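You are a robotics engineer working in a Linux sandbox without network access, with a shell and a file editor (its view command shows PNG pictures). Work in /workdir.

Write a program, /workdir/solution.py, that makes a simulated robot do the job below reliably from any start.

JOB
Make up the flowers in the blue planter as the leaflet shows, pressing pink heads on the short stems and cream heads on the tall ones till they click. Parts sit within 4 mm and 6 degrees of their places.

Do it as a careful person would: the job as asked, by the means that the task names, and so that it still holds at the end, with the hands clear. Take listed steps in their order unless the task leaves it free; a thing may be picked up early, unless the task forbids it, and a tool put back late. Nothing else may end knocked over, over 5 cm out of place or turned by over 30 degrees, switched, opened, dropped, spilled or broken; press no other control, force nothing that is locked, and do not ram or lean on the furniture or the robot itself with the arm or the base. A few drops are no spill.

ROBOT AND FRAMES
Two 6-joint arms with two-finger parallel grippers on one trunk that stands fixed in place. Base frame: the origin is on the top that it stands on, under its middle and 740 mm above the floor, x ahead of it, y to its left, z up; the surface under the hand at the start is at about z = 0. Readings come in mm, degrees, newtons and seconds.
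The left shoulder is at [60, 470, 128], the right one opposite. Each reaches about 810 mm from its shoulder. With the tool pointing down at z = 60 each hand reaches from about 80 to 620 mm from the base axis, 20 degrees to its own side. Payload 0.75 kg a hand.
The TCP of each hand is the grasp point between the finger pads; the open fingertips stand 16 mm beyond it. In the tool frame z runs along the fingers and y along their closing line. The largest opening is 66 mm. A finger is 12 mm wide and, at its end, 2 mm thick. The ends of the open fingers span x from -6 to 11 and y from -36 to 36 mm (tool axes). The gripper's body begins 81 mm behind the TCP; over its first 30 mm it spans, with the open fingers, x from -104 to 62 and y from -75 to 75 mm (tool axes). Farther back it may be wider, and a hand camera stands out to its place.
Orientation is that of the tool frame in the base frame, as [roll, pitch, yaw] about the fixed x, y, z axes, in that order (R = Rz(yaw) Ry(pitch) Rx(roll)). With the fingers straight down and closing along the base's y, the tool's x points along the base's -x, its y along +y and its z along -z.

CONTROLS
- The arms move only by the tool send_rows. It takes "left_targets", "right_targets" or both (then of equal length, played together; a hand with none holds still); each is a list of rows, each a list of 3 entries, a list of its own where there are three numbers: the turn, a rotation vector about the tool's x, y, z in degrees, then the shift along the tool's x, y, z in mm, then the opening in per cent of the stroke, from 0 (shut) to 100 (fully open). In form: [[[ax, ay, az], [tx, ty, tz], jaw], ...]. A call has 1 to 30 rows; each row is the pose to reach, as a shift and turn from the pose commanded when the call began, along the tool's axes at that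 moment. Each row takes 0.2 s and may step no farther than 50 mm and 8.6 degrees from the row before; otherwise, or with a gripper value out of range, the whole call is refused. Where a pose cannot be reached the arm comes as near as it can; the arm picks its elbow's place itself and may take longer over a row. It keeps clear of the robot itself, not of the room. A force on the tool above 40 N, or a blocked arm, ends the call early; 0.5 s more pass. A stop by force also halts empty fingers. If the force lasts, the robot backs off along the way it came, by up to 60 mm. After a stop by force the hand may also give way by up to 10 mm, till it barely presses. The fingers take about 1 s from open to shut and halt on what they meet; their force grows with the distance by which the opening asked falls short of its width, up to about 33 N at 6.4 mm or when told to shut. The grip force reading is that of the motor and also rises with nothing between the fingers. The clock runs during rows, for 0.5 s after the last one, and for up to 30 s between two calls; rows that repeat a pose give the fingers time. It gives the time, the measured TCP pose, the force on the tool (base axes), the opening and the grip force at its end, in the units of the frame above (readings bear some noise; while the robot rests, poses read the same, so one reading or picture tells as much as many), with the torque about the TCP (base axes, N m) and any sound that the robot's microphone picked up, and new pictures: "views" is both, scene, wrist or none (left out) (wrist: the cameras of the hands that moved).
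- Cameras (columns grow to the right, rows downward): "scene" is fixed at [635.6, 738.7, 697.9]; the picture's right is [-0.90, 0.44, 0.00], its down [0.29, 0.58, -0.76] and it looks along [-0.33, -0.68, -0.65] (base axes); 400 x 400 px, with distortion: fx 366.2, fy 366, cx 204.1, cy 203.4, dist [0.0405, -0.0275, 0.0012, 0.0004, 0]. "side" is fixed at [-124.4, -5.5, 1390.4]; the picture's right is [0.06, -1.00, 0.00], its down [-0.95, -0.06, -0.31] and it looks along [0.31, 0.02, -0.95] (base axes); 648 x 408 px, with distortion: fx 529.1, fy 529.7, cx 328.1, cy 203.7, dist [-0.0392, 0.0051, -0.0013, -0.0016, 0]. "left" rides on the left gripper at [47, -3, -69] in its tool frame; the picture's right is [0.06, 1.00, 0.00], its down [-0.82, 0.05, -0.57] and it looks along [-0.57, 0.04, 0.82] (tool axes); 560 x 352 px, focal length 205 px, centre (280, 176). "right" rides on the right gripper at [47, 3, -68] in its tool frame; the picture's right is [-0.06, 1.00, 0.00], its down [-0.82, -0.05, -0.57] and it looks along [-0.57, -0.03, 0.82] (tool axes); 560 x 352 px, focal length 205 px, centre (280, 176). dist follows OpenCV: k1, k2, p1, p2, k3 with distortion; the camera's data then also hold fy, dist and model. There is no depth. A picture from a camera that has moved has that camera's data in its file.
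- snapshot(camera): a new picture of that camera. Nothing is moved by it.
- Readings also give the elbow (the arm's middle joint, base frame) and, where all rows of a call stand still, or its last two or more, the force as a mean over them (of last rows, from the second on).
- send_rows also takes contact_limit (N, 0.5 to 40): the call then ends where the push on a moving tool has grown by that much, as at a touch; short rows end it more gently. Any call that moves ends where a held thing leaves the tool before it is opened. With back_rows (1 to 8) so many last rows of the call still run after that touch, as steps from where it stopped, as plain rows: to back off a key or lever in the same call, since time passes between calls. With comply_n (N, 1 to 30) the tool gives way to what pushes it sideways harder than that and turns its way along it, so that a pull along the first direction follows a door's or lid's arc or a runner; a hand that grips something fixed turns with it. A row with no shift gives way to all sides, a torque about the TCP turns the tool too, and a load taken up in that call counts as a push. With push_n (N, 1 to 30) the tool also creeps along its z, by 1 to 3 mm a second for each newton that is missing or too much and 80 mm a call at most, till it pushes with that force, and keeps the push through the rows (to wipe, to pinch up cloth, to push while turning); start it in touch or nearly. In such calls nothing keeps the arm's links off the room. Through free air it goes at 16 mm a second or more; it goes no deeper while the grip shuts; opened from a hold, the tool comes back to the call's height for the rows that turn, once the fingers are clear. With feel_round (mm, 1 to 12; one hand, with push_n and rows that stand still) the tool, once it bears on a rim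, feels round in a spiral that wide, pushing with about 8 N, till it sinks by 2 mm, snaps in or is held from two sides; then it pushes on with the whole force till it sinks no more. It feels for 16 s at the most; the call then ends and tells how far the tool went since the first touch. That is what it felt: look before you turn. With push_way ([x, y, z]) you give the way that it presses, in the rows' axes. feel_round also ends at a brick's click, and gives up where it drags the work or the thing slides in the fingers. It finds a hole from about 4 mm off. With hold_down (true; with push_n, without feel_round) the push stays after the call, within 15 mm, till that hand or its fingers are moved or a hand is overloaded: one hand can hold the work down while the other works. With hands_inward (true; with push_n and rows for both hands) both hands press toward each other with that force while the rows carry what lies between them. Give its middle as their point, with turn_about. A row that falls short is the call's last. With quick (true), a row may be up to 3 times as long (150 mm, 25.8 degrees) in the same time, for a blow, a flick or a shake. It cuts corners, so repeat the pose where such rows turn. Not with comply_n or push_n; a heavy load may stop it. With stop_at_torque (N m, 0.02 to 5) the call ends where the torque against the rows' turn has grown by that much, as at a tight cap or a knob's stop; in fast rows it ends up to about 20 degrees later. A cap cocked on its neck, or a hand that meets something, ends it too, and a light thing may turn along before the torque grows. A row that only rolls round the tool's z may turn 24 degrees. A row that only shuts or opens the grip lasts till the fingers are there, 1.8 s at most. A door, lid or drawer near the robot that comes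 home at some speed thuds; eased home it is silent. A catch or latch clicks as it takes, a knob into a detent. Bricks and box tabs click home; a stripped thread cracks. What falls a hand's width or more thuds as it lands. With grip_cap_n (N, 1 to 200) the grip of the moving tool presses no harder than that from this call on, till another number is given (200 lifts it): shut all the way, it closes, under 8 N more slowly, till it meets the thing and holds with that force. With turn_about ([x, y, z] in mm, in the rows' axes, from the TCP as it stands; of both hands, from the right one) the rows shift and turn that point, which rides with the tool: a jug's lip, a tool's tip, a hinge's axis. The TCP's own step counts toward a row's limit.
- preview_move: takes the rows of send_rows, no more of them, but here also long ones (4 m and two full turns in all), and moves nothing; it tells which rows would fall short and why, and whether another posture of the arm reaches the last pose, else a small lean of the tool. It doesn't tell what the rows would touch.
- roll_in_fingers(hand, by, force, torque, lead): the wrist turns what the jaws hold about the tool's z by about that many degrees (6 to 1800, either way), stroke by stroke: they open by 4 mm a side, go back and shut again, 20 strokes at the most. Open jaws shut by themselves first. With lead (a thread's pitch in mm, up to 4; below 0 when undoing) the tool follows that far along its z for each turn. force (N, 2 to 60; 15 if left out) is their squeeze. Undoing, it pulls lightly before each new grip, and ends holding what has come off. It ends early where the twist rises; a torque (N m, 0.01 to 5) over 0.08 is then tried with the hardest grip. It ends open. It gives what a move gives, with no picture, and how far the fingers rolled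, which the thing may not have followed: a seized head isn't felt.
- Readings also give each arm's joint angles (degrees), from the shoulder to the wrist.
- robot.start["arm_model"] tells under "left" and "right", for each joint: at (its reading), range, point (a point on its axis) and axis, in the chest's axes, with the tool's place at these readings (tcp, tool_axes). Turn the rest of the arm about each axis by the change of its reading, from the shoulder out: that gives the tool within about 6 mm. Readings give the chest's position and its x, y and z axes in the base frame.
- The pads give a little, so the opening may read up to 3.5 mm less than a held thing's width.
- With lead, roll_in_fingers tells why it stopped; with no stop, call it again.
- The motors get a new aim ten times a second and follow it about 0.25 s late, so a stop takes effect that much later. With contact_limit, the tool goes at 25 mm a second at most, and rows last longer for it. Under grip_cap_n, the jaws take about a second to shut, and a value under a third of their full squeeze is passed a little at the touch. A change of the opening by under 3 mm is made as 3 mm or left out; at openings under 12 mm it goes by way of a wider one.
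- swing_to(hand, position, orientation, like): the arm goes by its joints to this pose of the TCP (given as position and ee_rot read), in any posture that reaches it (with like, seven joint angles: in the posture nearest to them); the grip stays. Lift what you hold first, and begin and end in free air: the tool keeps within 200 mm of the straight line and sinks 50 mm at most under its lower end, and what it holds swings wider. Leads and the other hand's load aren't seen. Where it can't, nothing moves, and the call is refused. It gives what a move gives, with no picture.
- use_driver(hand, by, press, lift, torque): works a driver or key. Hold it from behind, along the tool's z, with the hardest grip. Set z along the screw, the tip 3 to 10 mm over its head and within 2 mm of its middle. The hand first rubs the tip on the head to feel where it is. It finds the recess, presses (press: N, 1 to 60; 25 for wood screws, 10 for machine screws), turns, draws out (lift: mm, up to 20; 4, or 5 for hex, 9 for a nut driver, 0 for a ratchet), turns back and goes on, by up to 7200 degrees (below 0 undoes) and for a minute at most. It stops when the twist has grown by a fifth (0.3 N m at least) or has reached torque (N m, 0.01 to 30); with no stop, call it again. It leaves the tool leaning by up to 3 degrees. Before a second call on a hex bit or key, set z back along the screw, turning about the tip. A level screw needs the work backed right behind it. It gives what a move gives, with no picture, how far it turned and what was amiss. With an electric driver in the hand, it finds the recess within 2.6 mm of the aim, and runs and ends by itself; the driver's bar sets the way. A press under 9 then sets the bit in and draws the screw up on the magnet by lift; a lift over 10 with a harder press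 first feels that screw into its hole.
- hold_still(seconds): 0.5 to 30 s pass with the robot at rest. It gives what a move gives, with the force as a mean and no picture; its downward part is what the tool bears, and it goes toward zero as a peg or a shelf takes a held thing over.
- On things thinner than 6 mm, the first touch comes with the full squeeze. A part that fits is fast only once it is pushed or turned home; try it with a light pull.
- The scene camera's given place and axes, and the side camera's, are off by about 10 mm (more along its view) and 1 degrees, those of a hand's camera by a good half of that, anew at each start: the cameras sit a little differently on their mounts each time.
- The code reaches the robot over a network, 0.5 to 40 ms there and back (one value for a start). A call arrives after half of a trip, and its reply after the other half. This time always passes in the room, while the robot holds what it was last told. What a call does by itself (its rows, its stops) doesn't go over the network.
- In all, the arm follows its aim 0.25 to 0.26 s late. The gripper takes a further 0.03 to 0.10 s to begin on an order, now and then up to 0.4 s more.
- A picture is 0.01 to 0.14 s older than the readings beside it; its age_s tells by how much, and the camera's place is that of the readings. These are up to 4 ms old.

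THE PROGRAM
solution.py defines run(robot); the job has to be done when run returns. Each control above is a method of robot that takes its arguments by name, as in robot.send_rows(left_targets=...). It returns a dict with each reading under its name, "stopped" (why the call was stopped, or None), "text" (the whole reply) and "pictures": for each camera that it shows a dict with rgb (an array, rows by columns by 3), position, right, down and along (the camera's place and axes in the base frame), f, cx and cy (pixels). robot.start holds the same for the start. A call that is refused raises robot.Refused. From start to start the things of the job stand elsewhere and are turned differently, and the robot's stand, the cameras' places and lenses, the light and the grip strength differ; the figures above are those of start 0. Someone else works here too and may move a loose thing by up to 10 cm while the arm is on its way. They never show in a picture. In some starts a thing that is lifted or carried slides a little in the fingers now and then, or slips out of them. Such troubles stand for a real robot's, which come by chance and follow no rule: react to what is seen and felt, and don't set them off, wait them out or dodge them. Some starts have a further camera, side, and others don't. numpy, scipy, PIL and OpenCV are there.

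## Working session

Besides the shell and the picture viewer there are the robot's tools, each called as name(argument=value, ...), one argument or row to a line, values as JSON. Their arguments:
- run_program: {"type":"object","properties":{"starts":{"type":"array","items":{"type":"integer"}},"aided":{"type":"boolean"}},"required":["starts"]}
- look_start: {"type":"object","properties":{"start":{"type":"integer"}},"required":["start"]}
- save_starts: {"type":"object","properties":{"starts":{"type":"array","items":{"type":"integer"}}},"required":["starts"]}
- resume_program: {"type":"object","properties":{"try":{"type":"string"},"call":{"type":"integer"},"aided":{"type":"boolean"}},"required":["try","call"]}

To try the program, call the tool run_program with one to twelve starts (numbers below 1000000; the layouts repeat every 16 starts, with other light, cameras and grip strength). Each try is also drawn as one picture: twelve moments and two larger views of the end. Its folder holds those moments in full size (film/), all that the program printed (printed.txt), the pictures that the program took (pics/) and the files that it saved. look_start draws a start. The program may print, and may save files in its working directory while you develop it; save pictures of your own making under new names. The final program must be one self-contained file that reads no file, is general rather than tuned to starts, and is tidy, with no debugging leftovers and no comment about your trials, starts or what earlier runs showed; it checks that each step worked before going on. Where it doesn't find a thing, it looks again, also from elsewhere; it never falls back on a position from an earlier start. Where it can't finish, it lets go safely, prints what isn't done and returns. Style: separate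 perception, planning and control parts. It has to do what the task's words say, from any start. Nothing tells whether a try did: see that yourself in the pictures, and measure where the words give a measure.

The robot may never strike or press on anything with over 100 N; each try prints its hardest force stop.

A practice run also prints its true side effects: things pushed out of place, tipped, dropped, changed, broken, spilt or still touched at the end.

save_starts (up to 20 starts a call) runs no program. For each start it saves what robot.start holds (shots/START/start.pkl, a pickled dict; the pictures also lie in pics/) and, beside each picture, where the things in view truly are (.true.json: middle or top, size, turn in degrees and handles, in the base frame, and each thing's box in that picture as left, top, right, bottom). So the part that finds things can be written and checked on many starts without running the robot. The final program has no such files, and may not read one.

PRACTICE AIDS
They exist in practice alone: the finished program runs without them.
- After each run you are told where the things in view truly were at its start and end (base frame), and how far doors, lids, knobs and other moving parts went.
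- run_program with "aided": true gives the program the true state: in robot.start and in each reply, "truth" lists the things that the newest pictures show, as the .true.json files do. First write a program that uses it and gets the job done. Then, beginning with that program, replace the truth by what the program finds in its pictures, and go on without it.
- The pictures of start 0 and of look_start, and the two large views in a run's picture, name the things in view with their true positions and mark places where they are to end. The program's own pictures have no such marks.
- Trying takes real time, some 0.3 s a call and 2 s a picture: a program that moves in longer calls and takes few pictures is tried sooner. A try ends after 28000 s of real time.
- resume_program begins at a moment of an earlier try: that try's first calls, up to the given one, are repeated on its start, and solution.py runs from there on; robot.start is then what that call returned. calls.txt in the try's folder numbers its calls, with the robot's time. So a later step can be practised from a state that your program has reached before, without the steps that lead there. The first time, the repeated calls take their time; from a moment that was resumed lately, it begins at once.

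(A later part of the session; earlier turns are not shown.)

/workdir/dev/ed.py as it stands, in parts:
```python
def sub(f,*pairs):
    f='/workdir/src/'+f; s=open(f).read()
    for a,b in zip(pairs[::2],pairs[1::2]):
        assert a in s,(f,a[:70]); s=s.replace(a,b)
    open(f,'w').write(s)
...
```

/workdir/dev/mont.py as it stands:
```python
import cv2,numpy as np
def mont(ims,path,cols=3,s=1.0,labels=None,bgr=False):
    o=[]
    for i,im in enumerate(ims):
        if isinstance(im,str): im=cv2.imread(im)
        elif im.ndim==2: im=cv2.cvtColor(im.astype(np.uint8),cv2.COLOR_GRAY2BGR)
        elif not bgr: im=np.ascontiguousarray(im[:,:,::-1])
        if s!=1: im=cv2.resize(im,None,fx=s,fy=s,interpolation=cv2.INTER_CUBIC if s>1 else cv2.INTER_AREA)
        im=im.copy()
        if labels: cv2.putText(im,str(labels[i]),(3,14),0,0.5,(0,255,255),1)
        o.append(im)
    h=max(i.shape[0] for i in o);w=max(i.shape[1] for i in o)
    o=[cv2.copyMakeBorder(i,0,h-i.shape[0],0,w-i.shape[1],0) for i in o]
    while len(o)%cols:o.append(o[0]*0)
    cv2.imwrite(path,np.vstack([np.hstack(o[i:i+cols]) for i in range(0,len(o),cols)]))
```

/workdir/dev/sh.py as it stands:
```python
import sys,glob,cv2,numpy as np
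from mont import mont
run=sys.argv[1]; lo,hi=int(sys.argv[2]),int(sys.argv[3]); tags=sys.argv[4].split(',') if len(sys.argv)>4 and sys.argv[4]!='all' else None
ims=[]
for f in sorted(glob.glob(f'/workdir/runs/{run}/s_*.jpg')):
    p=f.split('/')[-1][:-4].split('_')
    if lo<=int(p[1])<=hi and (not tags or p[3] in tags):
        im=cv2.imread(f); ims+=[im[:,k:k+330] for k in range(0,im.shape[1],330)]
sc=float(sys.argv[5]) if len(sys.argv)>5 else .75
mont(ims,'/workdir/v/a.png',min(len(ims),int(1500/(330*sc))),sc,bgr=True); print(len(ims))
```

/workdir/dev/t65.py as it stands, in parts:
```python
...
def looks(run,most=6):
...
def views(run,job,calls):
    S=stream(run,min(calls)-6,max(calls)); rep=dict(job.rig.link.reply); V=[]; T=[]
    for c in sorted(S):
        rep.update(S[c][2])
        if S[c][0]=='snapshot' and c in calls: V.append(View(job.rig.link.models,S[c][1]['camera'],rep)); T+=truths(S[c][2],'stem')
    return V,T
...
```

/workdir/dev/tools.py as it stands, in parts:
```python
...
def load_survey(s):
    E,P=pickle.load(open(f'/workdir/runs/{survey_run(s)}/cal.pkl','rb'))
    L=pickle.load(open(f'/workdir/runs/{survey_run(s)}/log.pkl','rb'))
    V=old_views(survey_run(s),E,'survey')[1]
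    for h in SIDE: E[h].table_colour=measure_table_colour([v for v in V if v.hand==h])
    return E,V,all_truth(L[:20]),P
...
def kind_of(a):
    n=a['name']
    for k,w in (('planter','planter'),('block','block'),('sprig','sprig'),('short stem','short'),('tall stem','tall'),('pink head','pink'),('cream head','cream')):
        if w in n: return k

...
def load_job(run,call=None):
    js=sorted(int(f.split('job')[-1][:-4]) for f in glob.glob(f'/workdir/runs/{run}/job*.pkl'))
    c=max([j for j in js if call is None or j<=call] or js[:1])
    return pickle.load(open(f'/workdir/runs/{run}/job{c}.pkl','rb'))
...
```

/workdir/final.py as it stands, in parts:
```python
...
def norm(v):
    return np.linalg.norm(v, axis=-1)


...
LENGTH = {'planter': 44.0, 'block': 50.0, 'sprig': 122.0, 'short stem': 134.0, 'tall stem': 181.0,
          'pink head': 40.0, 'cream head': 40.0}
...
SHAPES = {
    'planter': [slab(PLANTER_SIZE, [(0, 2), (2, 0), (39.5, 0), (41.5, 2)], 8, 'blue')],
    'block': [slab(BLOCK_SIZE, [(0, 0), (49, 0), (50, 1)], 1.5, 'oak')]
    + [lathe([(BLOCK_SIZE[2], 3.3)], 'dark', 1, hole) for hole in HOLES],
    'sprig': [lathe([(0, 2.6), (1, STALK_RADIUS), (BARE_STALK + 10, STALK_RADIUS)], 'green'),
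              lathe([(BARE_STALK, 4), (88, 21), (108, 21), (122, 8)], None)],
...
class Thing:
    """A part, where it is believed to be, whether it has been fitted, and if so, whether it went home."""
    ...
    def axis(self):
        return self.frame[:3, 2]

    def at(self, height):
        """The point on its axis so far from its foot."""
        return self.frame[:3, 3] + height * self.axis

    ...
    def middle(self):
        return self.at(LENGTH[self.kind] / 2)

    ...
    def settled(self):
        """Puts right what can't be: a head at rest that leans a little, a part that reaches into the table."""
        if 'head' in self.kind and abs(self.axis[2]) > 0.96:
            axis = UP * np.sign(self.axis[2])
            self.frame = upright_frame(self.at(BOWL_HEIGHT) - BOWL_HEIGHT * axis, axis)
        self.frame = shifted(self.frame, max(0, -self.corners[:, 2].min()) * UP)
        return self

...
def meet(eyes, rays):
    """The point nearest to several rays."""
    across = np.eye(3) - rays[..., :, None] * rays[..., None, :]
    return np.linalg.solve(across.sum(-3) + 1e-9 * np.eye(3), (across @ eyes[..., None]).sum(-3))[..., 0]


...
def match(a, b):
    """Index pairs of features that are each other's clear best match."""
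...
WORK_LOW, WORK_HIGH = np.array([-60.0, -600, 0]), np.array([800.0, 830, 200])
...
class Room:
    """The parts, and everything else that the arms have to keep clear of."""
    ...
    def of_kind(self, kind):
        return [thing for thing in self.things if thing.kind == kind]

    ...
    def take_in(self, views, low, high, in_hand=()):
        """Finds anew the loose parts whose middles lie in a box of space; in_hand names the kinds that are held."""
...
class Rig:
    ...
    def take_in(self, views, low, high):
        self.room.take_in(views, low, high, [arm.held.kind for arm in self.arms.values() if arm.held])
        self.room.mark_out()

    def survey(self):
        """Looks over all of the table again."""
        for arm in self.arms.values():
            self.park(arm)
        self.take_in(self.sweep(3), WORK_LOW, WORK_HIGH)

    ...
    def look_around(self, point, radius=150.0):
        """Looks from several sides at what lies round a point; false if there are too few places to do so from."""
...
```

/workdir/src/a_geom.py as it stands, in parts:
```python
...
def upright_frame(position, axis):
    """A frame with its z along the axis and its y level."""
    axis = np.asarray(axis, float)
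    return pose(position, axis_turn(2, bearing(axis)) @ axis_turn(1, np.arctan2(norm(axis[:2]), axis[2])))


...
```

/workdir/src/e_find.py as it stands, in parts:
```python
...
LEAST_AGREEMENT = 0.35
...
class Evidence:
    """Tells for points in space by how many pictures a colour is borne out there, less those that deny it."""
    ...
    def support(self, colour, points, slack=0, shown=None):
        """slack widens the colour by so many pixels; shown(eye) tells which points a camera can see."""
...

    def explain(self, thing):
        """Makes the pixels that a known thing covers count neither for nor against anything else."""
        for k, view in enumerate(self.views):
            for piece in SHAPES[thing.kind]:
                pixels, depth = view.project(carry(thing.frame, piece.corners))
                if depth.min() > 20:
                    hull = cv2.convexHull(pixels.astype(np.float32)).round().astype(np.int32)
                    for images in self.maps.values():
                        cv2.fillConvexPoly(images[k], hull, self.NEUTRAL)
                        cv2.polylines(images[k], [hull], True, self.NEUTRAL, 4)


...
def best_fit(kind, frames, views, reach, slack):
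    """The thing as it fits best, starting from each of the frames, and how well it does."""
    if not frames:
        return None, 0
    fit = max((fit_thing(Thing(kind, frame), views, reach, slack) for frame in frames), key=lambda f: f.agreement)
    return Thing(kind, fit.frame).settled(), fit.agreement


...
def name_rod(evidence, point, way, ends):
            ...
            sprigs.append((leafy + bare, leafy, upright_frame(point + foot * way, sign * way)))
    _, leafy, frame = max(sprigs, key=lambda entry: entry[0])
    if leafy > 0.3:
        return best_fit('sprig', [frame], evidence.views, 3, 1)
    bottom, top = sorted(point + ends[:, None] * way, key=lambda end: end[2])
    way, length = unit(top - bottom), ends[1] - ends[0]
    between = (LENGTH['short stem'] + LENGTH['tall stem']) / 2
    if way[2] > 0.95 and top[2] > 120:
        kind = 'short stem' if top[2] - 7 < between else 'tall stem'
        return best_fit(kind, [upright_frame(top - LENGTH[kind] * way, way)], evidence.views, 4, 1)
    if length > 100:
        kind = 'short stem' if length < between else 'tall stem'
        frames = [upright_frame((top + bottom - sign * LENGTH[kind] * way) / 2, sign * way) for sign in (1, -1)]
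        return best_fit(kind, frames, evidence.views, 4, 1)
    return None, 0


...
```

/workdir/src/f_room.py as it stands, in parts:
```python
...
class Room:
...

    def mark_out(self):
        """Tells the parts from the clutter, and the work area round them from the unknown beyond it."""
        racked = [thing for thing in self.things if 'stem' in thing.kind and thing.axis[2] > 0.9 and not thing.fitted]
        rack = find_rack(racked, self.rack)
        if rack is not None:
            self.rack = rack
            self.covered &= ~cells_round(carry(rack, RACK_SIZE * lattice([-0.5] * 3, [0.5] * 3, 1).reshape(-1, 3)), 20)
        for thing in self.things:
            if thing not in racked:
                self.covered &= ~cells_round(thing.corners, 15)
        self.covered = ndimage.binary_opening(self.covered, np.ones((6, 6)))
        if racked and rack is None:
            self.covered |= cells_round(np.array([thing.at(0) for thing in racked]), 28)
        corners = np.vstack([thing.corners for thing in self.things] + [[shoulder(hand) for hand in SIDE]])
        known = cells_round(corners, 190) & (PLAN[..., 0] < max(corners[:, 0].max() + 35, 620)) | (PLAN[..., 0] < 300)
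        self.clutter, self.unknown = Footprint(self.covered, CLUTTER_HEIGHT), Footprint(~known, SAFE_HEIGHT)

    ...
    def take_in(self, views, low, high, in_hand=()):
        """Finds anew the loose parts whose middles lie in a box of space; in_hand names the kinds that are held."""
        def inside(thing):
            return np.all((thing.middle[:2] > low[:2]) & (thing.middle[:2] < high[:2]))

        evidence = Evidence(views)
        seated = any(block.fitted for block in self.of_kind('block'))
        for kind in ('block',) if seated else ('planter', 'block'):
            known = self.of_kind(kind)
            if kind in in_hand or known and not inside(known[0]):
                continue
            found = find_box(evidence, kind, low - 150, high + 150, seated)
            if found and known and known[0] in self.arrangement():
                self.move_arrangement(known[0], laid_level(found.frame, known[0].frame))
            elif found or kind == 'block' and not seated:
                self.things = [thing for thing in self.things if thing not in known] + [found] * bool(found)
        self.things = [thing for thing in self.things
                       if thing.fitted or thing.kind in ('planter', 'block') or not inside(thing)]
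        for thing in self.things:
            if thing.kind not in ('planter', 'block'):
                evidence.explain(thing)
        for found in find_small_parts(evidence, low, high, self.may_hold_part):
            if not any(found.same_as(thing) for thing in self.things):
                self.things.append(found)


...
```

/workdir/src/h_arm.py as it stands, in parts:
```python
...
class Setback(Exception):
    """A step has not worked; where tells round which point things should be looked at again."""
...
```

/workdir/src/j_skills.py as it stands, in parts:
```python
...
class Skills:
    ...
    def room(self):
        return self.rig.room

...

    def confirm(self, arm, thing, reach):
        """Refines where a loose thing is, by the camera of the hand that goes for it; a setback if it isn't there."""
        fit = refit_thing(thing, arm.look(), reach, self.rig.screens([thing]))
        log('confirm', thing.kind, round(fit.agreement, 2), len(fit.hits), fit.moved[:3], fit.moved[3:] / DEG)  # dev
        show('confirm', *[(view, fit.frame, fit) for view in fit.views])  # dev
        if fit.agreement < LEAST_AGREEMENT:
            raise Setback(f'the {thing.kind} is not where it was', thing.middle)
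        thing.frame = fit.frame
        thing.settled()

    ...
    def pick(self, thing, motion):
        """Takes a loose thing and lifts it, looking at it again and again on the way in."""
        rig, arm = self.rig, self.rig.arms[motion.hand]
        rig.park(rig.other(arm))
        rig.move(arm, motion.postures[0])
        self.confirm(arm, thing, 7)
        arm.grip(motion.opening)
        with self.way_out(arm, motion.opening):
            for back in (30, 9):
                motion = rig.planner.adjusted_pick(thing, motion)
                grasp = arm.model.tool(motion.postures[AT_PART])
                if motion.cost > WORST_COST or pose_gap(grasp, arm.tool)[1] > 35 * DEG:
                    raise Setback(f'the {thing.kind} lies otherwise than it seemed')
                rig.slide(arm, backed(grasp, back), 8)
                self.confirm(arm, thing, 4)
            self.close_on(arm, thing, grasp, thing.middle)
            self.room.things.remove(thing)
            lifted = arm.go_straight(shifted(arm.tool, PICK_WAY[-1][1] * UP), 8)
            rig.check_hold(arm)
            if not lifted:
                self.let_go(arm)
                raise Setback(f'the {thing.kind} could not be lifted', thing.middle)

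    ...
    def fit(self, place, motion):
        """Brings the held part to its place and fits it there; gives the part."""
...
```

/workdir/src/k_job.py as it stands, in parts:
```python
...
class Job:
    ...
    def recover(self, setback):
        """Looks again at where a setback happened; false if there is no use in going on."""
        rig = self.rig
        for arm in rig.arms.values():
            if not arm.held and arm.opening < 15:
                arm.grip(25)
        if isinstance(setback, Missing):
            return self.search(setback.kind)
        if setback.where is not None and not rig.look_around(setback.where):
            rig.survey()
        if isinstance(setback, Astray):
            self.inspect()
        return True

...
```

```bash
cd /workdir && python - <<'EOF'
import glob,re
rows=[]
for f in sorted(glob.glob('runs/0[34]*/out.txt')):
    k=0; prev=[]
    for l in open(f):
        w=l.split()
        if len(w)>1 and w[1]=='PICK': k=0; prev=[]
        m=re.match(r'(\d+) confirm (.+?) ([\d.]+) (\d+) \[',l)
        if m:
            prev.append((float(m[3]),int(m[4])))
            rows.append((f.split('/')[1],int(m[1]),m[2],k,float(m[3]),int(m[4]),list(prev))); k+=1
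print(len(rows))
for r in rows:
    if r[5]<25 or (r[4]<.45 and r[3]>0): print(r)
EOF
```

```text
3016
('030_start17', 1315, 'sprig', 2, 1.0, 5, [(1.0, 40), (0.99, 26), (1.0, 5)])
('030_start19', 347, 'short stem', 2, 1.0, 24, [(1.0, 34), (1.0, 34), (1.0, 24)])
('030_start19', 1129, 'cream head', 1, 0.25, 171, [(0.39, 127), (0.25, 171)])
('030_start19', 1156, 'cream head', 2, 0.42, 163, [(0.66, 113), (0.45, 141), (0.42, 163)])
('030_start22', 211, 'sprig', 1, 0.91, 12, [(1.0, 25), (0.91, 12)])
('030_start22', 213, 'sprig', 2, 1.0, 5, [(1.0, 25), (0.91, 12), (1.0, 5)])
('030_start22', 939, 'cream head', 1, 0.3, 145, [(0.43, 102), (0.3, 145)])
('030_start22', 1011, 'cream head', 1, 0.33, 169, [(0.37, 137), (0.33, 169)])
('030_start28', 1358, 'cream head', 1, 0.37, 164, [(0.53, 127), (0.37, 164)])
('030_start28', 1360, 'cream head', 2, 0.24, 201, [(0.53, 127), (0.37, 164), (0.24, 201)])
('030_start28', 1384, 'cream head', 1, 0.26, 139, [(0.52, 97), (0.26, 139)])
('030_start28', 1414, 'cream head', 2, 0.42, 142, [(0.61, 97), (0.55, 121), (0.42, 142)])
('031_start29', 179, 'sprig', 2, 1.0, 24, [(1.0, 52), (0.98, 50), (1.0, 24)])
('031_start30', 973, 'cream head', 1, 0.4, 197, [(0.57, 100), (0.4, 197)])
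('031_start31', 419, 'short stem', 0, 1.0, 9, [(1.0, 9)])
('031_start31', 422, 'short stem', 1, 1.0, 13, [(1.0, 9), (1.0, 13)])
('031_start31', 466, 'short stem', 2, 1.0, 17, [(1.0, 32), (1.0, 29), (1.0, 17)])
('031_start31', 714, 'tall stem', 0, 1.0, 11, [(1.0, 11)])
('031_start31', 717, 'tall stem', 1, 1.0, 14, [(1.0, 11), (1.0, 14)])
('032_start24', 179, 'sprig', 2, 1.0, 23, [(1.0, 49), (1.0, 45), (1.0, 23)])
('032_start24', 364, 'short stem', 2, 1.0, 17, [(1.0, 33), (1.0, 27), (1.0, 17)])
('032_start24', 410, 'short stem', 2, 1.0, 18, [(1.0, 32), (1.0, 27), (1.0, 18)])
('032_start25', 192, 'sprig', 2, 1.0, 20, [(1.0, 48), (1.0, 46), (1.0, 20)])
('032_start25', 232, 'sprig', 2, 0.8, 24, [(1.0, 48), (0.96, 39), (0.8, 24)])
('032_start25', 283, 'sprig', 2, 1.0, 23, [(1.0, 50), (1.0, 39), (1.0, 23)])
('032_start26', 305, 'short stem', 0, 1.0, 10, [(1.0, 10)])
('032_start26', 308, 'short stem', 1, 1.0, 15, [(1.0, 10), (1.0, 15)])
('032_start26', 353, 'short stem', 2, 1.0, 19, [(1.0, 33), (1.0, 30), (1.0, 19)])
('032_start27', 446, 'pink head', 1, 0.0, 148, [(0.97, 116), (0.0, 148)])
('032_start28', 1103, 'cream head', 1, 0.38, 148, [(0.45, 114), (0.38, 148)])
('032_start28', 1105, 'cream head', 2, 0.23, 176, [(0.45, 114), (0.38, 148), (0.23, 176)])
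('034_start32', 332, 'sprig', 1, 0.58, 9, [(0.95, 26), (0.58, 9)])
('034_start32', 334, 'sprig', 2, 0.0, 0, [(0.95, 26), (0.58, 9), (0.0, 0)])
('034_start32', 358, 'sprig', 1, 0.78, 10, [(1.0, 25), (0.78, 10)])
('034_start32', 360, 'sprig', 2, 0.0, 0, [(1.0, 25), (0.78, 10), (0.0, 0)])
('034_start32', 518, 'short stem', 0, 1.0, 24, [(1.0, 24)])
('034_start32', 521, 'short stem', 1, 1.0, 24, [(1.0, 24), (1.0, 24)])
('034_start32', 523, 'short stem', 2, 0.99, 16, [(1.0, 24), (1.0, 24), (0.99, 16)])
('034_start32', 568, 'short stem', 1, 1.0, 24, [(1.0, 26), (1.0, 24)])
('034_start32', 570, 'short stem', 2, 1.0, 16, [(1.0, 26), (1.0, 24), (1.0, 16)])
('034_start32', 968, 'tall stem', 2, 0.98, 19, [(1.0, 35), (1.0, 29), (0.98, 19)])
('034_start34', 1172, 'cream head', 1, 0.39, 148, [(0.47, 109), (0.39, 148)])
('035_start32', 467, 'short stem', 2, 1.0, 13, [(1.0, 28), (1.0, 25), (1.0, 13)])
('035_start32', 510, 'short stem', 1, 1.0, 24, [(1.0, 28), (1.0, 24)])
('035_start32', 512, 'short stem', 2, 1.0, 17, [(1.0, 28), (1.0, 24), (1.0, 17)])
('035_start39', 83, 'block', 1, 0.11, 305, [(0.84, 250), (0.11, 305)])
('035_start40', 416, 'short stem', 2, 1.0, 23, [(1.0, 34), (1.0, 30), (1.0, 23)])
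('035_start61', 740, 'pink head', 2, 0.42, 185, [(0.9, 115), (0.6, 149), (0.42, 185)])
('039_start5009', 433, 'short stem', 2, 1.0, 22, [(1.0, 34), (1.0, 28), (1.0, 22)])
('039_start5009', 1042, 'cream head', 1, 0.18, 130, [(0.96, 104), (0.18, 130)])
('039_start5014', 235, 'sprig', 0, 1.0, 18, [(1.0, 18)])
('039_start5014', 238, 'sprig', 1, 1.0, 6, [(1.0, 18), (1.0, 6)])
('039_start5014', 240, 'sprig', 2, 0.0, 0, [(1.0, 18), (1.0, 6), (0.0, 0)])
('039_start5023', 169, 'sprig', 0, 1.0, 22, [(1.0, 22)])
('039_start5023', 172, 'sprig', 1, 1.0, 15, [(1.0, 22), (1.0, 15)])
('039_start5023', 174, 'sprig', 2, 0.0, 0, [(1.0, 22), (1.0, 15), (0.0, 0)])
('039_start5023', 202, 'sprig', 1, 0.97, 6, [(1.0, 28), (0.97, 6)])
('039_start5023', 204, 'sprig', 2, 0.0, 0, [(1.0, 28), (0.97, 6), (0.0, 0)])
('039_start5023', 426, 'short stem', 0, 1.0, 10, [(1.0, 10)])
('039_start5023', 429, 'short stem', 1, 1.0, 17, [(1.0, 10), (1.0, 17)])
('039_start5023', 1116, 'tall stem', 0, 1.0, 16, [(1.0, 16)])
('039_start5023', 1119, 'tall stem', 1, 1.0, 19, [(1.0, 16), (1.0, 19)])
('039_start5023', 2347, 'pink head', 2, 0.0, 0, [(0.85, 50), (0.76, 54), (0.0, 0)])
('039_start5023', 2416, 'pink head', 2, 0.0, 0, [(0.91, 48), (0.92, 62), (0.0, 0)])
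('039_start5023', 2523, 'tall stem', 1, 0.0, 21, [(0.46, 140), (0.0, 21)])
('039_start70005', 153, 'sprig', 2, 1.0, 23, [(1.0, 55), (1.0, 53), (1.0, 23)])
('040_start5020', 1789, 'tall stem', 0, 1.0, 10, [(1.0, 10)])
('040_start5020', 1792, 'tall stem', 1, 0.93, 14, [(1.0, 10), (0.93, 14)])
('040_start5020', 2309, 'cream head', 1, 0.41, 159, [(0.47, 122), (0.41, 159)])
('040_start5020', 2311, 'cream head', 2, 0.44, 191, [(0.47, 122), (0.41, 159), (0.44, 191)])
('040_start5023', 190, 'sprig', 0, 0.0, 0, [(0.0, 0)])
('040_start5023', 1141, 'tall stem', 0, 1.0, 14, [(1.0, 14)])
('040_start5023', 1144, 'tall stem', 1, 1.0, 17, [(1.0, 14), (1.0, 17)])
('040_start70005', 135, 'sprig', 2, 1.0, 24, [(1.0, 56), (1.0, 48), (1.0, 24)])
('041_start5011', 198, 'sprig', 2, 1.0, 23, [(1.0, 52), (1.0, 47), (1.0, 23)])
('041_start5011', 245, 'sprig', 2, 1.0, 24, [(1.0, 49), (1.0, 47), (1.0, 24)])
('041_start5011', 315, 'sprig', 2, 0.96, 24, [(1.0, 50), (1.0, 45), (0.96, 24)])
('041_start5011', 550, 'short stem', 2, 1.0, 18, [(1.0, 30), (1.0, 28), (1.0, 18)])
('041_start5011', 596, 'short stem', 2, 1.0, 17, [(1.0, 30), (1.0, 27), (1.0, 17)])
('041_start5011', 642, 'short stem', 2, 1.0, 17, [(1.0, 32), (1.0, 25), (1.0, 17)])
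('041_start5020', 916, 'tall stem', 0, 1.0, 10, [(1.0, 10)])
('041_start5020', 919, 'tall stem', 1, 1.0, 15, [(1.0, 10), (1.0, 15)])
('041_start5022', 133, 'sprig', 2, 1.0, 22, [(1.0, 45), (1.0, 40), (1.0, 22)])
('041_start5022', 536, 'short stem', 2, 0.99, 16, [(1.0, 31), (1.0, 25), (0.99, 16)])
('041_start5022', 1127, 'tall stem', 2, 0.83, 22, [(1.0, 128), (1.0, 159), (0.83, 22)])
('041_start5023', 174, 'sprig', 1, 1.0, 16, [(1.0, 25), (1.0, 16)])
('041_start5023', 176, 'sprig', 2, 0.0, 0, [(1.0, 25), (1.0, 16), (0.0, 0)])
('041_start5023', 203, 'sprig', 1, 0.96, 5, [(1.0, 26), (0.96, 5)])
('041_start5023', 205, 'sprig', 2, 0.0, 0, [(1.0, 26), (0.96, 5), (0.0, 0)])
('041_start5023', 230, 'sprig', 1, 0.92, 9, [(0.97, 31), (0.92, 9)])
('041_start5023', 232, 'sprig', 2, 0.0, 0, [(0.97, 31), (0.92, 9), (0.0, 0)])
('041_start5023', 259, 'sprig', 1, 0.82, 8, [(0.98, 27), (0.82, 8)])
('041_start5023', 261, 'sprig', 2, 0.0, 0, [(0.98, 27), (0.82, 8), (0.0, 0)])
('041_start5023', 375, 'sprig', 1, 0.86, 5, [(0.99, 26), (0.86, 5)])
('041_start5023', 377, 'sprig', 2, 0.0, 0, [(0.99, 26), (0.86, 5), (0.0, 0)])
('041_start5023', 550, 'short stem', 0, 1.0, 10, [(1.0, 10)])
('041_start5023', 553, 'short stem', 1, 1.0, 15, [(1.0, 10), (1.0, 15)])
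('041_start5023', 555, 'short stem', 2, 1.0, 24, [(1.0, 10), (1.0, 15), (1.0, 24)])
('041_start5023', 980, 'tall stem', 0, 1.0, 14, [(1.0, 14)])
('041_start5023', 983, 'tall stem', 1, 1.0, 19, [(1.0, 14), (1.0, 19)])
```

```bash
cd /workdir/dev && python - <<'EOF'
from ed import *
sub('e_find.py',
'''    def explain(self, thing):
        """Makes the pixels''','''    def denies(self, stem, stretches):
        """Whether a stem's line is seen not to be green in one of some stretches, each from and to a height."""
        heights = np.linspace(*np.transpose(stretches), 6)[..., None]
        return self.support('stalk', stem.at(heights), 1).mean(0).min() < -0.2

    def explain(self, thing):
        """Makes the pixels''',
'''        kind = 'short stem' if top[2] - 7 < between else 'tall stem'
        return best_fit(kind, [upright_frame(top - LENGTH[kind] * way, way)], evidence.views, 4, 1)
''','''        # The line may also seem to end where the pictures do.
        tall = Thing('tall stem', upright_frame(top - LENGTH['tall stem'] * way, way)).settled()
        if top[2] - 7 < between and evidence.denies(tall, [(152, 178)]):
            return best_fit('short stem', [upright_frame(top - LENGTH['short stem'] * way, way)], evidence.views, 4, 1)
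        return best_fit(tall.kind, [tall.frame], evidence.views, 4, 1)
''')
sub('f_room.py',
'''        racked = [thing for thing in self.things if 'stem' in thing.kind and thing.axis[2] > 0.9 and not thing.fitted]
        rack =''','''        racked = self.racked()
        rack =''',
'''    def mark_out(self):''','''    def racked(self):
        """The loose stems that stand upright."""
        return [thing for thing in self.things if 'stem' in thing.kind and thing.axis[2] > 0.9 and not thing.fitted]

    def mark_out(self):''',
'''        """Finds anew the loose parts whose middles lie in a box of space; in_hand names the kinds that are held."""
''','''        """Finds anew the loose parts whose middles lie in a box of space; in_hand names the kinds that are held.

        Standing stems, which pictures of the table often show only in part, are kept unless they are seen to be gone.
        """
''',
'''        self.things = [thing for thing in self.things
                       if thing.fitted or thing.kind in ('planter', 'block') or not inside(thing)]
''','''        standing = [stem for stem in self.racked() if not evidence.denies(
            stem, sliding_window_view(np.linspace(45, LENGTH[stem.kind] - 5, 4), 2))]
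        self.things = [thing for thing in self.things
                       if thing.fitted or thing.kind in ('planter', 'block') or thing in standing or not inside(thing)]
''')
sub('f_room.py','''        standing = [stem for stem in self.racked() if not evidence.denies(
            stem, sliding_window_view(np.linspace(45, LENGTH[stem.kind] - 5, 4), 2))]
''','''        thirds = np.array([(0.3, 0.5), (0.5, 0.75), (0.75, 0.96)])
        standing = [stem for stem in self.racked() if not evidence.denies(stem, thirds * LENGTH[stem.kind])]
''')
sub('k_job.py',
'''        if setback.where is not None and not rig.look_around(setback.where):
            rig.survey()
''','''        racked = len(rig.room.racked())
        if setback.where is not None and not rig.look_around(setback.where):
            rig.survey()
        elif len(rig.room.racked()) < racked and not rig.holder:
            rig.survey()
''')
sub('j_skills.py',
'''    def confirm(self, arm, thing, reach):
        """Refines where a loose thing is, by the camera of the hand that goes for it; a setback if it isn't there."""
''','''    def confirm(self, arm, thing, reach, may_hide=False):
        """Refines where a loose thing is, by the camera of the hand that goes for it; a setback if it isn't there.

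        From close by it may be hidden, as a sprig's stalk is behind its leaves; it is then left where it was seen.
        """
''',
'''        if fit.agreement < LEAST_AGREEMENT:
            raise Setback(f'the {thing.kind} is not where''','''        if may_hide and len(fit.hits) < 8:
            return
        if fit.agreement < LEAST_AGREEMENT:
            raise Setback(f'the {thing.kind} is not where''',
'''                self.confirm(arm, thing, 4)''','''                self.confirm(arm, thing, 4, may_hide=True)''')
EOF
cat t23.py; grep -n "Setback" ../src/a_geom.py ../src/h_arm.py | head; cat ../src/header.txt
```

```text
from tools import *
import e_find
e_find.DEBUG='-v' in sys.argv
for s in map(int,[a for a in sys.argv[1:] if a[0]!='-']):
    E,V,T,P=load_survey(s); t=time.process_time()
    ev=Evidence(V); lo,hi=np.array([-60,-600,0.]),np.array([800,820,200.]); t1=time.process_time()
    boxes=[find_box(ev,k,lo,hi) for k in('planter','block')]; t2=time.process_time()
    from scipy.spatial import cKDTree
    tree=cKDTree(P[(P[:,2]>55)&(P[:,0]>450)&(P[:,1]>-150)])
    things=[b for b in boxes if b]+find_small_parts(ev,lo,hi,lambda p:tree.query(p)[0]>25)
    print('LAYOUT',s,'t',np.round([t1-t,t2-t1,time.process_time()-t2],1),[sum(a.kind==k for a in things) for k in SHAPES])
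    O=np.median([min((a.middle-np.array(b['centre']) for a in things),key=norm) for b in T if kind_of(b)],0)
    used=set()
    for b in T:
        k=kind_of(b)
        if not k: continue
        c=[a for a in things if a.kind==k]
        a=min(c,key=lambda a:norm(a.middle-b['centre']),default=None)
        e=a.middle-b['centre']-O if a else np.ones(3)*99
        if norm(e)<15: used.add(a)
        ang=np.degrees(np.arccos(np.clip(a.axis@true_axis(b),-1,1))) if a else 0
        if norm(e)>8 or (abs(np.degrees(np.arccos(a.axis[2]))-b['tilt'])>4): print('  BAD',k,b['centre'],b['tilt'],e,round(ang),np.degrees(np.arccos(a.axis[2])).round())
    print('  extra',[(a.kind[:5],*a.middle.round().astype(int).tolist(),round(np.degrees(np.arccos(a.axis[2])))) for a in things if a not in used]); pickle.dump(things,open(f'/tmp/things{s}.pkl','wb'))
../src/h_arm.py:10:class Setback(Exception):
../src/h_arm.py:71:            with contextlib.suppress(Setback):
../src/h_arm.py:217:            raise Setback(f'the robot refused a move: {refusal}') from None
"""Makes up the flowers in the blue planter as the leaflet shows.

The hand cameras first sweep the table; their pictures calibrate both arms and show where the parts
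and the obstacles are. Each part is then picked up by one hand and led into its place while the other
hand's camera watches. The file goes from geometry and the parts' shapes through perception and
planning to control, and ends with the job's steps.
"""
```

```bash
cd /workdir/dev && cat > t66.py <<'EOF'
"""first survey in all layouts: counts and margins of the short/tall test"""
from tools import *
import e_find
orig=Evidence.denies; M=[]
def den(self,stem,st):
    h=np.linspace(*np.transpose(st),6)[...,None]; M.append(round(float(self.support('stalk',stem.at(h),1).mean(0).min()),2)); return orig(self,stem,st)
Evidence.denies=den
for s in map(int,sys.argv[1:]):
    E,V,T,P=load_survey(s); M.clear(); room=Room(V); room.take_in(V,WORK_LOW,WORK_HIGH); room.mark_out()
    print(s,[len(room.of_kind(k)) for k in SHAPES],M,[round(t.at(0)[2]) for t in room.racked()],flush=True)
EOF
cat > t67.py <<'EOF'
"""look-arounds of earlier runs, taken in with and without knowing the standing stems"""
from t65 import *
import copy
for f in sorted(glob.glob('/workdir/runs/0[34]*/out.txt'))[int(sys.argv[1])::2]:
    run=f.split('/')[-2]
    if run<'034': continue
    for call,vp,why in looks(run,4):
        if len(vp)<3: continue
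        job=load_job(run,call); room=job.rig.room; st=room.racked()
        if not st: continue
        V,T=views(run,job,vp)
        eyes=np.array([v.eye for v in V]); ax=np.array([v.camera[:3,2] for v in V]); c=meet(eyes[None],ax[None])[0]
        lo,hi=np.maximum(c-[150,150,1e3],WORK_LOW),np.minimum(c+[150,150,1e3],WORK_HIGH)
        ins=[t for t in st if np.all(t.middle[:2]>lo[:2])&np.all(t.middle[:2]<hi[:2])]
        if not ins: continue
        res=[]
        for known in (1,0):
            r=copy.deepcopy(room)
            if not known: r.things=[t for t in r.things if t not in r.racked()]
            for v in V: v.cache.clear()
            r.take_in(V,lo,hi); R=r.racked(); o=''
            for t in ins:
                m=[u for u in R if norm(u.at(40)[:2]-t.at(40)[:2])<10]
                o+=t.kind[0]+('-' if not m else '!' if m[0].kind!=t.kind or len(m)>1 else '=')+(f'{m[0].at(0)[2]:.0f} ' if m else ' ')
            res.append(o)
        print(run,call,why[4:44],'|',res[0],'|',res[1],flush=True)
EOF
export OMP_NUM_THREADS=1; (timeout 560 python t66.py 0 1 2 3 4 5 6 7 > /tmp/a.txt 2>&1 &) ; timeout 560 python t66.py 8 9 10 11 12 13 14 15; sleep 10; cat /tmp/a.txt
```

```text
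8 [1, 1, 4, 3, 4, 3, 4] [-2.96, -3.44, -2.33] [6, 8, 7, 7, 7, 7, 7]
9 [1, 1, 4, 3, 4, 3, 4] [-2.57, -3.95, -3.19] [7, 7, 8, 6, 7, 7, 8]
10 [1, 1, 4, 3, 4, 3, 4] [-2.75, -1.98, -3.09] [9, 7, 9, 8, 8, 8, 7]
11 [1, 1, 4, 3, 4, 3, 4] [-2.2, -2.03, -2.4] [3, 3, 3, 3, 3, 4, 3]
12 [1, 1, 4, 3, 4, 3, 4] [-3.02, -1.34, -1.48] [4, 5, 4, 4, 3, 4, 4]
13 [1, 1, 4, 3, 4, 3, 4] [-3.57, -3.53, -3.61] [8, 7, 7, 7, 6, 6, 7]
14 [1, 1, 4, 3, 4, 3, 4] [-3.62, -3.55, -4.65] [4, 5, 5, 5, 5, 4, 5]
15 [1, 1, 4, 3, 4, 3, 4] [-3.92, -4.1, -3.69] [8, 7, 7, 7, 8, 5, 8]
0 [1, 1, 4, 3, 4, 3, 4] [-3.49, -1.8, -3.57] [9, 8, 7, 9, 9, 8, 8]
1 [1, 1, 4, 3, 4, 3, 4] [-1.95, -2.93, -4.33] [8, 8, 7, 7, 6, 4, 6]
2 [1, 1, 4, 3, 4, 3, 4] [-2.83, -2.35, -3.83] [4, 4, 3, 4, 4, 4, 5]
3 [1, 1, 4, 3, 4, 3, 4] [-2.41, -2.1, -2.56] [6, 6, 6, 6, 6, 5, 5]
4 [1, 1, 4, 3, 4, 3, 3] [-2.36, -2.44, -2.27] [6, 6, 4, 6, 6, 7, 7]
5 [1, 1, 4, 3, 4, 3, 4] [-3.0, -2.93, -2.14] [6, 7, 7, 6, 7, 7, 7]
6 [1, 1, 4, 3, 4, 3, 4] [-3.6, -2.95, -3.74] [5, 5, 5, 5, 4, 4, 6]
7 [1, 1, 4, 3, 4, 3, 4] [-3.06, -3.43, -3.51] [7, 6, 7, 7, 7, 6, 7]
```

```bash
cd /workdir/dev && export OMP_NUM_THREADS=1; (timeout 560 python t67.py 0 > /tmp/a.txt 2>&1 &) ; timeout 560 python t67.py 1 > /tmp/b.txt 2>&1; sleep 5; cat /tmp/a.txt /tmp/b.txt | cut -c1-170
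```

```text
034_start32 225 SETBACK the sprig is not where it was | s=3 t=5  | s=2 t=5 
034_start32 353 SETBACK the sprig is not where it was | t=5  | t=4 
035_start32 290 SETBACK the fingers did not get round th | s=3 t=5  | s=4 t=6 
035_start39 314 SETBACK the sprig is not where it was | s=4 s=4 s=4  | s=4 s=4 s=5 
039_start5023 197 SETBACK the sprig is not where it was | s=5 t=5 s=2 t=6 t=5 s=3  | s=5 t=6 s=5 t=6 t=6 s=6 
039_start5023 223 SETBACK the sprig is not where it was | t=5 t=5 s=3  | t=5 t=5 s=4 
040_start5023 210 SETBACK the sprig is not where it was | s=5 s=3 t=5 t=5 t=5 t=5 s=3  | s=5 s=5 t=6 t=6 t=5 t=6 s=5 
041_start5020 577 SETBACK the short stem is not where it w | t=5 t=5 t=5 t=5  | t=5 t=5 t=5 t=4 
034_start40 484 SETBACK the short stem is not in the fin | t=5 s=3  | t=4 s=5 
034_start40 1286  SETBACK the tall stem is not in the fin | t=5 t- t=4  | t=5 t- t=5 
035_start40 818 SETBACK the tall stem is not in the fing | t=4 t-  | t=5 t- 
035_start61 440 SETBACK the short stem is not in the fin | t=5 s=4 t=5 s- t=5 t=4  | t=6 s=0 t=5 s- t=5 t=6 
039_start5014 260 SETBACK the sprig is not where it was | t=3 s=4 t=5 s=5 s=2 t=3 t=4  | t=4 s=4 t=6 s!0 s=4 t=5 t=5 
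041_start5021 385 SETBACK the sprig is not where it was | s=1 t=4  | s!0 t=2 
041_start5023 198 SETBACK the sprig is not where it was | s=4 s=2 t=4 t=5 s=2 t=4  | s=5 s=9 t=5 t=5 s=5 t=5 
041_start5023 225 SETBACK the sprig is not where it was | s=2 t=4 t=5 s=2 t=4  | s=4 t=5 t=4 s=3 t=5 
041_start5023 254 SETBACK the sprig is not where it was | s=2 t=4 s=2 t=4  | s=4 t=4 s=4 t=5 
041_start5023 281 SETBACK the sprig is not where it was | s=2 t=4 s=2 t=4  | s=0 t=5 s=6 t=4 
```

```bash
cd /workdir && grep -l "no loose" runs/0[234]*/out.txt runs/03[678]*/printed.txt 2>/dev/null | while read f; do echo $f $(grep -o "no loose [a-z ]* is" $f | sort | uniq -c); done; cat > /tmp/t68.py <<'EOF'
import sys; sys.path.insert(0,'/workdir/dev')
from tools import *
E,V,T,P=load_survey(4); room=Room(V); room.take_in(V,WORK_LOW,WORK_HIGH)
print([(t.middle.round(),t.axis.round(1)) for t in room.of_kind('cream head')])
print([(a['centre'],a['tilt']) for a in T if kind_of(a)=='cream head'])
EOF
OMP_NUM_THREADS=1 python /tmp/t68.py
```

```text
runs/029_start12/out.txt 1 no loose cream head is
runs/030_start28/out.txt 2 no loose sprig is
runs/034_start40/out.txt 1 no loose pink head is 1 no loose sprig is
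runs/034_start45/out.txt 2 no loose block is
runs/035_start34/out.txt 10 no loose block is
runs/035_start39/out.txt 1 no loose cream head is
runs/035_start40/out.txt 2 no loose cream head is 1 no loose short stem is 1 no loose tall stem is
runs/035_start45/out.txt 1 no loose short stem is
runs/035_start61/out.txt 1 no loose short stem is 1 no loose tall stem is
runs/039_start5023/out.txt 1 no loose pink head is 2 no loose tall stem is
runs/040_start5009/out.txt 1 no loose short stem is
runs/040_start5020/out.txt 1 no loose short stem is
runs/040_start5023/out.txt 1 no loose tall stem is
runs/040_start70005/out.txt 1 no loose short stem is 1 no loose tall stem is
runs/041_start5021/out.txt 4 no loose tall stem is
runs/038_start70005/printed.txt 1 no loose cream head is
[(array([378., 291.,  22.]), array([0., 0., 1.])), (array([190., 285.,  21.]), array([0., 0., 1.])), (array([159., 599.,  21.]), array([0., 0., 1.]))]
[]
```

```bash
cd /workdir && grep -n "SETBACK" runs/041_start5022/out.txt | cut -c1-120; n=$(grep -n "tall stem has slipped" runs/041_start5022/out.txt | head -1 | cut -d: -f1); sed -n "$((n-28)),$((n+50))p" runs/041_start5022/out.txt | grep -v " move \|   off" | cut -c1-170
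```

```text
117:180 SETBACK (injected) lay down sprig
144:209 SETBACK the fingers did not shut on the sprig
236:290 SETBACK (injected) missed handover
243:299 SETBACK the fingers did not shut on the sprig
384:433 SETBACK (injected) lay down short stem
405:452 SETBACK the short stem is not where it was
455:493 SETBACK the short stem has slipped in the fingers
630:664 SETBACK (injected) lay down pink head
894:902 SETBACK the tall stem has slipped in the fingers
918:916 SETBACK the tall stem has slipped in the fingers
929:921 SETBACK the tall stem has slipped in the fingers
948:930 SETBACK the tall stem has slipped in the fingers
973:954 SETBACK the tall stem has slipped in the fingers
983:962 SETBACK (injected) missed handover
989:970 SETBACK the fingers did not shut on the tall stem
1132:1102 SETBACK the tall stem is not in the fingers
1285:1229 SETBACK (injected) lay down cream head
1362:1297 SETBACK the cream head is not where it was
1468:1386 SETBACK the cream head has slipped in the fingers
875       creep [ -0.9   0.  -11.6] [-0.5 -0.5  2.8]
876       creep [-0.4 -0.1 -6.6] [0.4 0.  3. ]
877       creep [-0.8 -0.4 -2.4] [0.7 0.2 2.5]
878       creep [-0.28 -0.77  0.68] [0.6 0.3 2.2]
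878 depth 25.68
881 shows tall stem 0.94 25 [-0.04  0.07 -0.  ]
881 STEP tall stem 8 t=1514 cpu=119 mb=435
881 PICK tall stem [ 412. -297.   95.] right 0.1 1.2  
885 confirm tall stem 0.99 150 [0.08 0.18 0.68] [0.01 0.03 0.  ]
888 confirm tall stem 0.99 183 [-0.32 -0.13  0.16] [ 0.95 -0.15  0.  ]
890 confirm tall stem 0.99 215 [-0.2  -0.63 -0.38] [-0.45  0.08  0.  ]
891       creep [ 2.7  3.4 -5.6] [-2.  -0.6  0.5]
892       creep [ 2.3  2.6 -4.7] [-1.8 -0.7  1. ]
893       creep [ 1.1 -0.1 -2.8] [-0.2 -0.4  2.2]
894       creep [-0.31 -0.4   0.13] [-0.6 -1.2  1.4]
895 closed 5.7 32.4 [126.8   0.  104.2] [-0.77 -0.   -0.63]
896 HOLD tall stem right 1.1  
900 viewpoint left [ 58. 102. 117.]
901 gauge [0.92 151 0.93] [0.86 134 0.9]
901    goal [252.3 154.8  57.8] change [ 0.9  2.3 -2.8] sd 5.45 tilt [4.8 7.5]
902 SETBACK the tall stem has slipped in the fingers
902 HOLD tall stem right 1.2  
905 viewpoint left [ 83. 145. 110.]
906 gauge None [0.69 96 0.77]
907 viewpoint left [-48. 178. 183.]
908 gauge [1 57 0.92] [0.83 58 0.8]
908    goal [248.  158.   53.8] change [-3.4  5.5 -6.9] sd 5.74 tilt [-1.7  0.5]
912 viewpoint left [134. -35.  89.]
913 gauge None [0.63 153 0.58]
914 viewpoint left [131.  76.  67.]
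915 gauge [0.83 117 0.97] [0.54 133 0.5]
915    goal [254.2 136.6  34.1] change [  6.1 -21.5 -19.7] sd 1.01 tilt [ 1.9 -9.4]
916 SETBACK the tall stem has slipped in the fingers
916 HOLD tall stem right 4.1  
919 viewpoint left [ 58. 104. 118.]
920 gauge [0.94 164 0.93] [0.86 129 0.9]
920    goal [251.5 153.6  59.5] change [ 0.   1.1 -1.1] sd 5.29 tilt [4.4 7.3]
921 SETBACK the tall stem has slipped in the fingers
921 HOLD tall stem right 4.1  
924 viewpoint left [ 60. 106. 120.]
925 gauge None [0.9 132 0.94]
926 viewpoint left [134. -34.  89.]
927 gauge None [0.68 157 0.62]
```

```bash
cd /workdir && grep -n "SETBACK\|stopped\|comes along" runs/041_start5012/out.txt | cut -c1-190
```

```text
55:123    ! send_rows {'stopped': 'stopped in row 3 (left hand): it sank and bears again, or is held from two sides; the commanded pose is now the measured one', 'the left tool went since th
126:184 SETBACK (injected) lay down sprig
145:201 SETBACK the sprig is not where it was
303:336 SETBACK (injected) missed handover
309:344 SETBACK the fingers did not shut on the sprig
334:365 SETBACK the sprig is not where it was
419:438 SETBACK (injected) lay down short stem
438:453 SETBACK the short stem is not where it was
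574:568 SETBACK the fingers did not shut on the short stem
605:590 SETBACK the short stem lies otherwise than it seemed
620:603 SETBACK the fingers did not shut on the short stem
725:696 SETBACK (injected) lay down pink head
842:803 comes along? 0.04 15 0.2 gap 18.25
843:804 SETBACK the pink head missed its stem
884:838 comes along? 0.07 15 -0.13 gap 17.59
885:839 SETBACK the pink head missed its stem
962:903 SETBACK the pink head has slipped in the fingers
1002:939 comes along? 0 19 0.19 gap 18.06
1003:940 SETBACK the pink head missed its stem
1325:1215 SETBACK (injected) lay down cream head
1385:1271 comes along? 0 16 -0.28 gap 19.22
1386:1272 SETBACK the cream head missed its stem
1495:1365    ! send_rows {'stopped': 'stopped in row 2 (left hand): the force on the tool passed its limit at 42 N (the readings are from after the stop); the commanded pose is now the measu
```

```bash
cd /workdir && sed -n "929,1140p" runs/041_start5022/out.txt | grep -v " move \|   off\|creep" | cut -c1-170; cd dev; python sh.py 041_start5022 900 955 gauge 0.6
```

```text
921 SETBACK the tall stem has slipped in the fingers
921 HOLD tall stem right 4.1  
924 viewpoint left [ 60. 106. 120.]
925 gauge None [0.9 132 0.94]
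926 viewpoint left [134. -34.  89.]
927 gauge None [0.68 157 0.62]
928 viewpoint left [-46. 177. 185.]
929 gauge [1 57 0.92] [0.84 58 0.8]
929    goal [245.8 156.8  54.9] change [-5.6  4.2 -5.8] sd 5.57 tilt [-2.  -1.8]
930 SETBACK the tall stem has slipped in the fingers
930 HOLD tall stem right 13 handover relay
937 handover 0.84 99 [ 2.5 -2.9 -3.2] [-0.2 -3.9  0.1]
939 handover 0.88 112 [-0.01 -0.14  0.01] [ 0.09 -0.12 -0.05]
944 closed 5.7 33 [64.6  0.   6. ] [-1.   -0.    0.08]
948 HOLD tall stem left 4.8  
952 viewpoint right [  35. -136.   92.]
953 gauge [0.9 75 0.96] [0.9 174 0.92]
953    goal [255.5 147.4  49.7] change [  4.1  -5.1 -10.9] sd 4.07 tilt [-0.39 -0.66]
954 SETBACK the tall stem has slipped in the fingers
954 HOLD tall stem left 6.3 handover 
959 handover 1 116 [-0.5 -0.5 -1.2] [-0.   1.2 -0.1]
961 handover 0.97 123 [-0.08  0.46 -0.09] [-0.06 -0.41 -0.2 ]
962 SETBACK (injected) missed handover
968 closed 0 26.1 [-141.1    0.   115.6] [ 0.91 -0.   -0.42]
970 SETBACK the fingers did not shut on the tall stem
970 HOLD tall stem left 7  relay
982 PICK tall stem [ 412. -232.   95.] right 0.1 1.6  
985 confirm tall stem 1 94 [-0.11  0.44  0.67] [0.64 0.38 0.  ]
988 confirm tall stem 1 102 [-0.4   0.4   0.98] [0.78 0.3  0.  ]
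990 confirm tall stem 1 97 [-0.04  0.49  0.56] [0.41 0.06 0.  ]
995 closed 5.5 32.9 [-139.9   -0.    71.4] [ 0.9   0.   -0.43]
996 HOLD tall stem right 1.5  
1001 viewpoint left [ 59. 102. 117.]
1002 gauge None [0.8 137 0.87]
1003 viewpoint left [134. -34.  91.]
1004 gauge [0.93 80 0.89] [0.58 156 0.51]
1004    goal [253.8 155.9  57.9] change [ 2.4  3.4 -2.7] sd 6.11 tilt [-0.07  0.08]
1008 viewpoint left [-49. 179. 184.]
1009 gauge [0.92 82 0.88] [0.78 48 0.72]
1009    goal [254.3 155.6  58.4] change [ 0.45 -0.29  0.49] sd 0.9 tilt [1.1 0.7]
1036 depth 24.9
1039 shows tall stem 0.87 70 [0.92 0.27 0.01]
1039 STEP tall stem 9 t=1839 cpu=149 mb=435
1039 PICK tall stem [ 411. -166.   93.] right 0.1 0.9  
1042 confirm tall stem 1 154 [0.2 0.4 2.1] [-0.18 -0.38 -0.  ]
1045 confirm tall stem 1 184 [-0.35 -0.3   0.21] [ 0.76  0.21 -0.  ]
1047 confirm tall stem 0.98 213 [ 0.32 -0.65  0.3 ] [-0.59 -0.11 -0.  ]
1051 closed 5.5 33.2 [125.4   0.  105.2] [-0.77 -0.   -0.63]
1052 HOLD tall stem right 0.8  
1054 viewpoint left [ 42. 164. 112.]
1055 gauge [1 158 0.96] [0.8 120 0.87]
1055    goal [251.9  84.2  58.1] change [-0.7  1.6 -2.5] sd 6.19 tilt [-0.32 -0.69]
1059 viewpoint left [134. -35.  91.]
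1060 gauge [0.96 122 0.95] [0.76 178 0.69]
1060    goal [251.2  81.5  56.6] change [-0.7 -2.7 -1.5] sd 0.76 tilt [-0.08 -0.76]
1080 depth 26.08
1083 shows tall stem 0.98 126 [ 0.19  0.49 -0.01]
1083 STEP tall stem 10 t=1896 cpu=152 mb=435
1083 PICK tall stem [380.  91.   5.] left 3.6 4.4  
1087 ends nan 0.85
1087 confirm tall stem 1 111 [ 0.14 -0.97  0.5 ] [-0.9  1.2  0. ]
1090 ends nan 0.58
1090 confirm tall stem 1 120 [-1.4 -0.6  0.7] [-0.13  0.24  0.  ]
1092 ends nan 0.58
1092 confirm tall stem 1 125 [-1.9 -1.3 -0.1] [ 0.05 -0.2   0.  ]
1097 closed 4.2 32.7 [-140.8   -0.    79.6] [ 0.91  0.   -0.42]
1098    ! send_rows {'stopped': 'stopped in row 3 (left hand): the held thing left the tool; the commanded pose is now the measured one'}
1102 SETBACK the tall stem is not in the fingers
1105 viewpoint left [-35. 132. 237.]
1107 viewpoint left [-118. -117.  212.]
20
```

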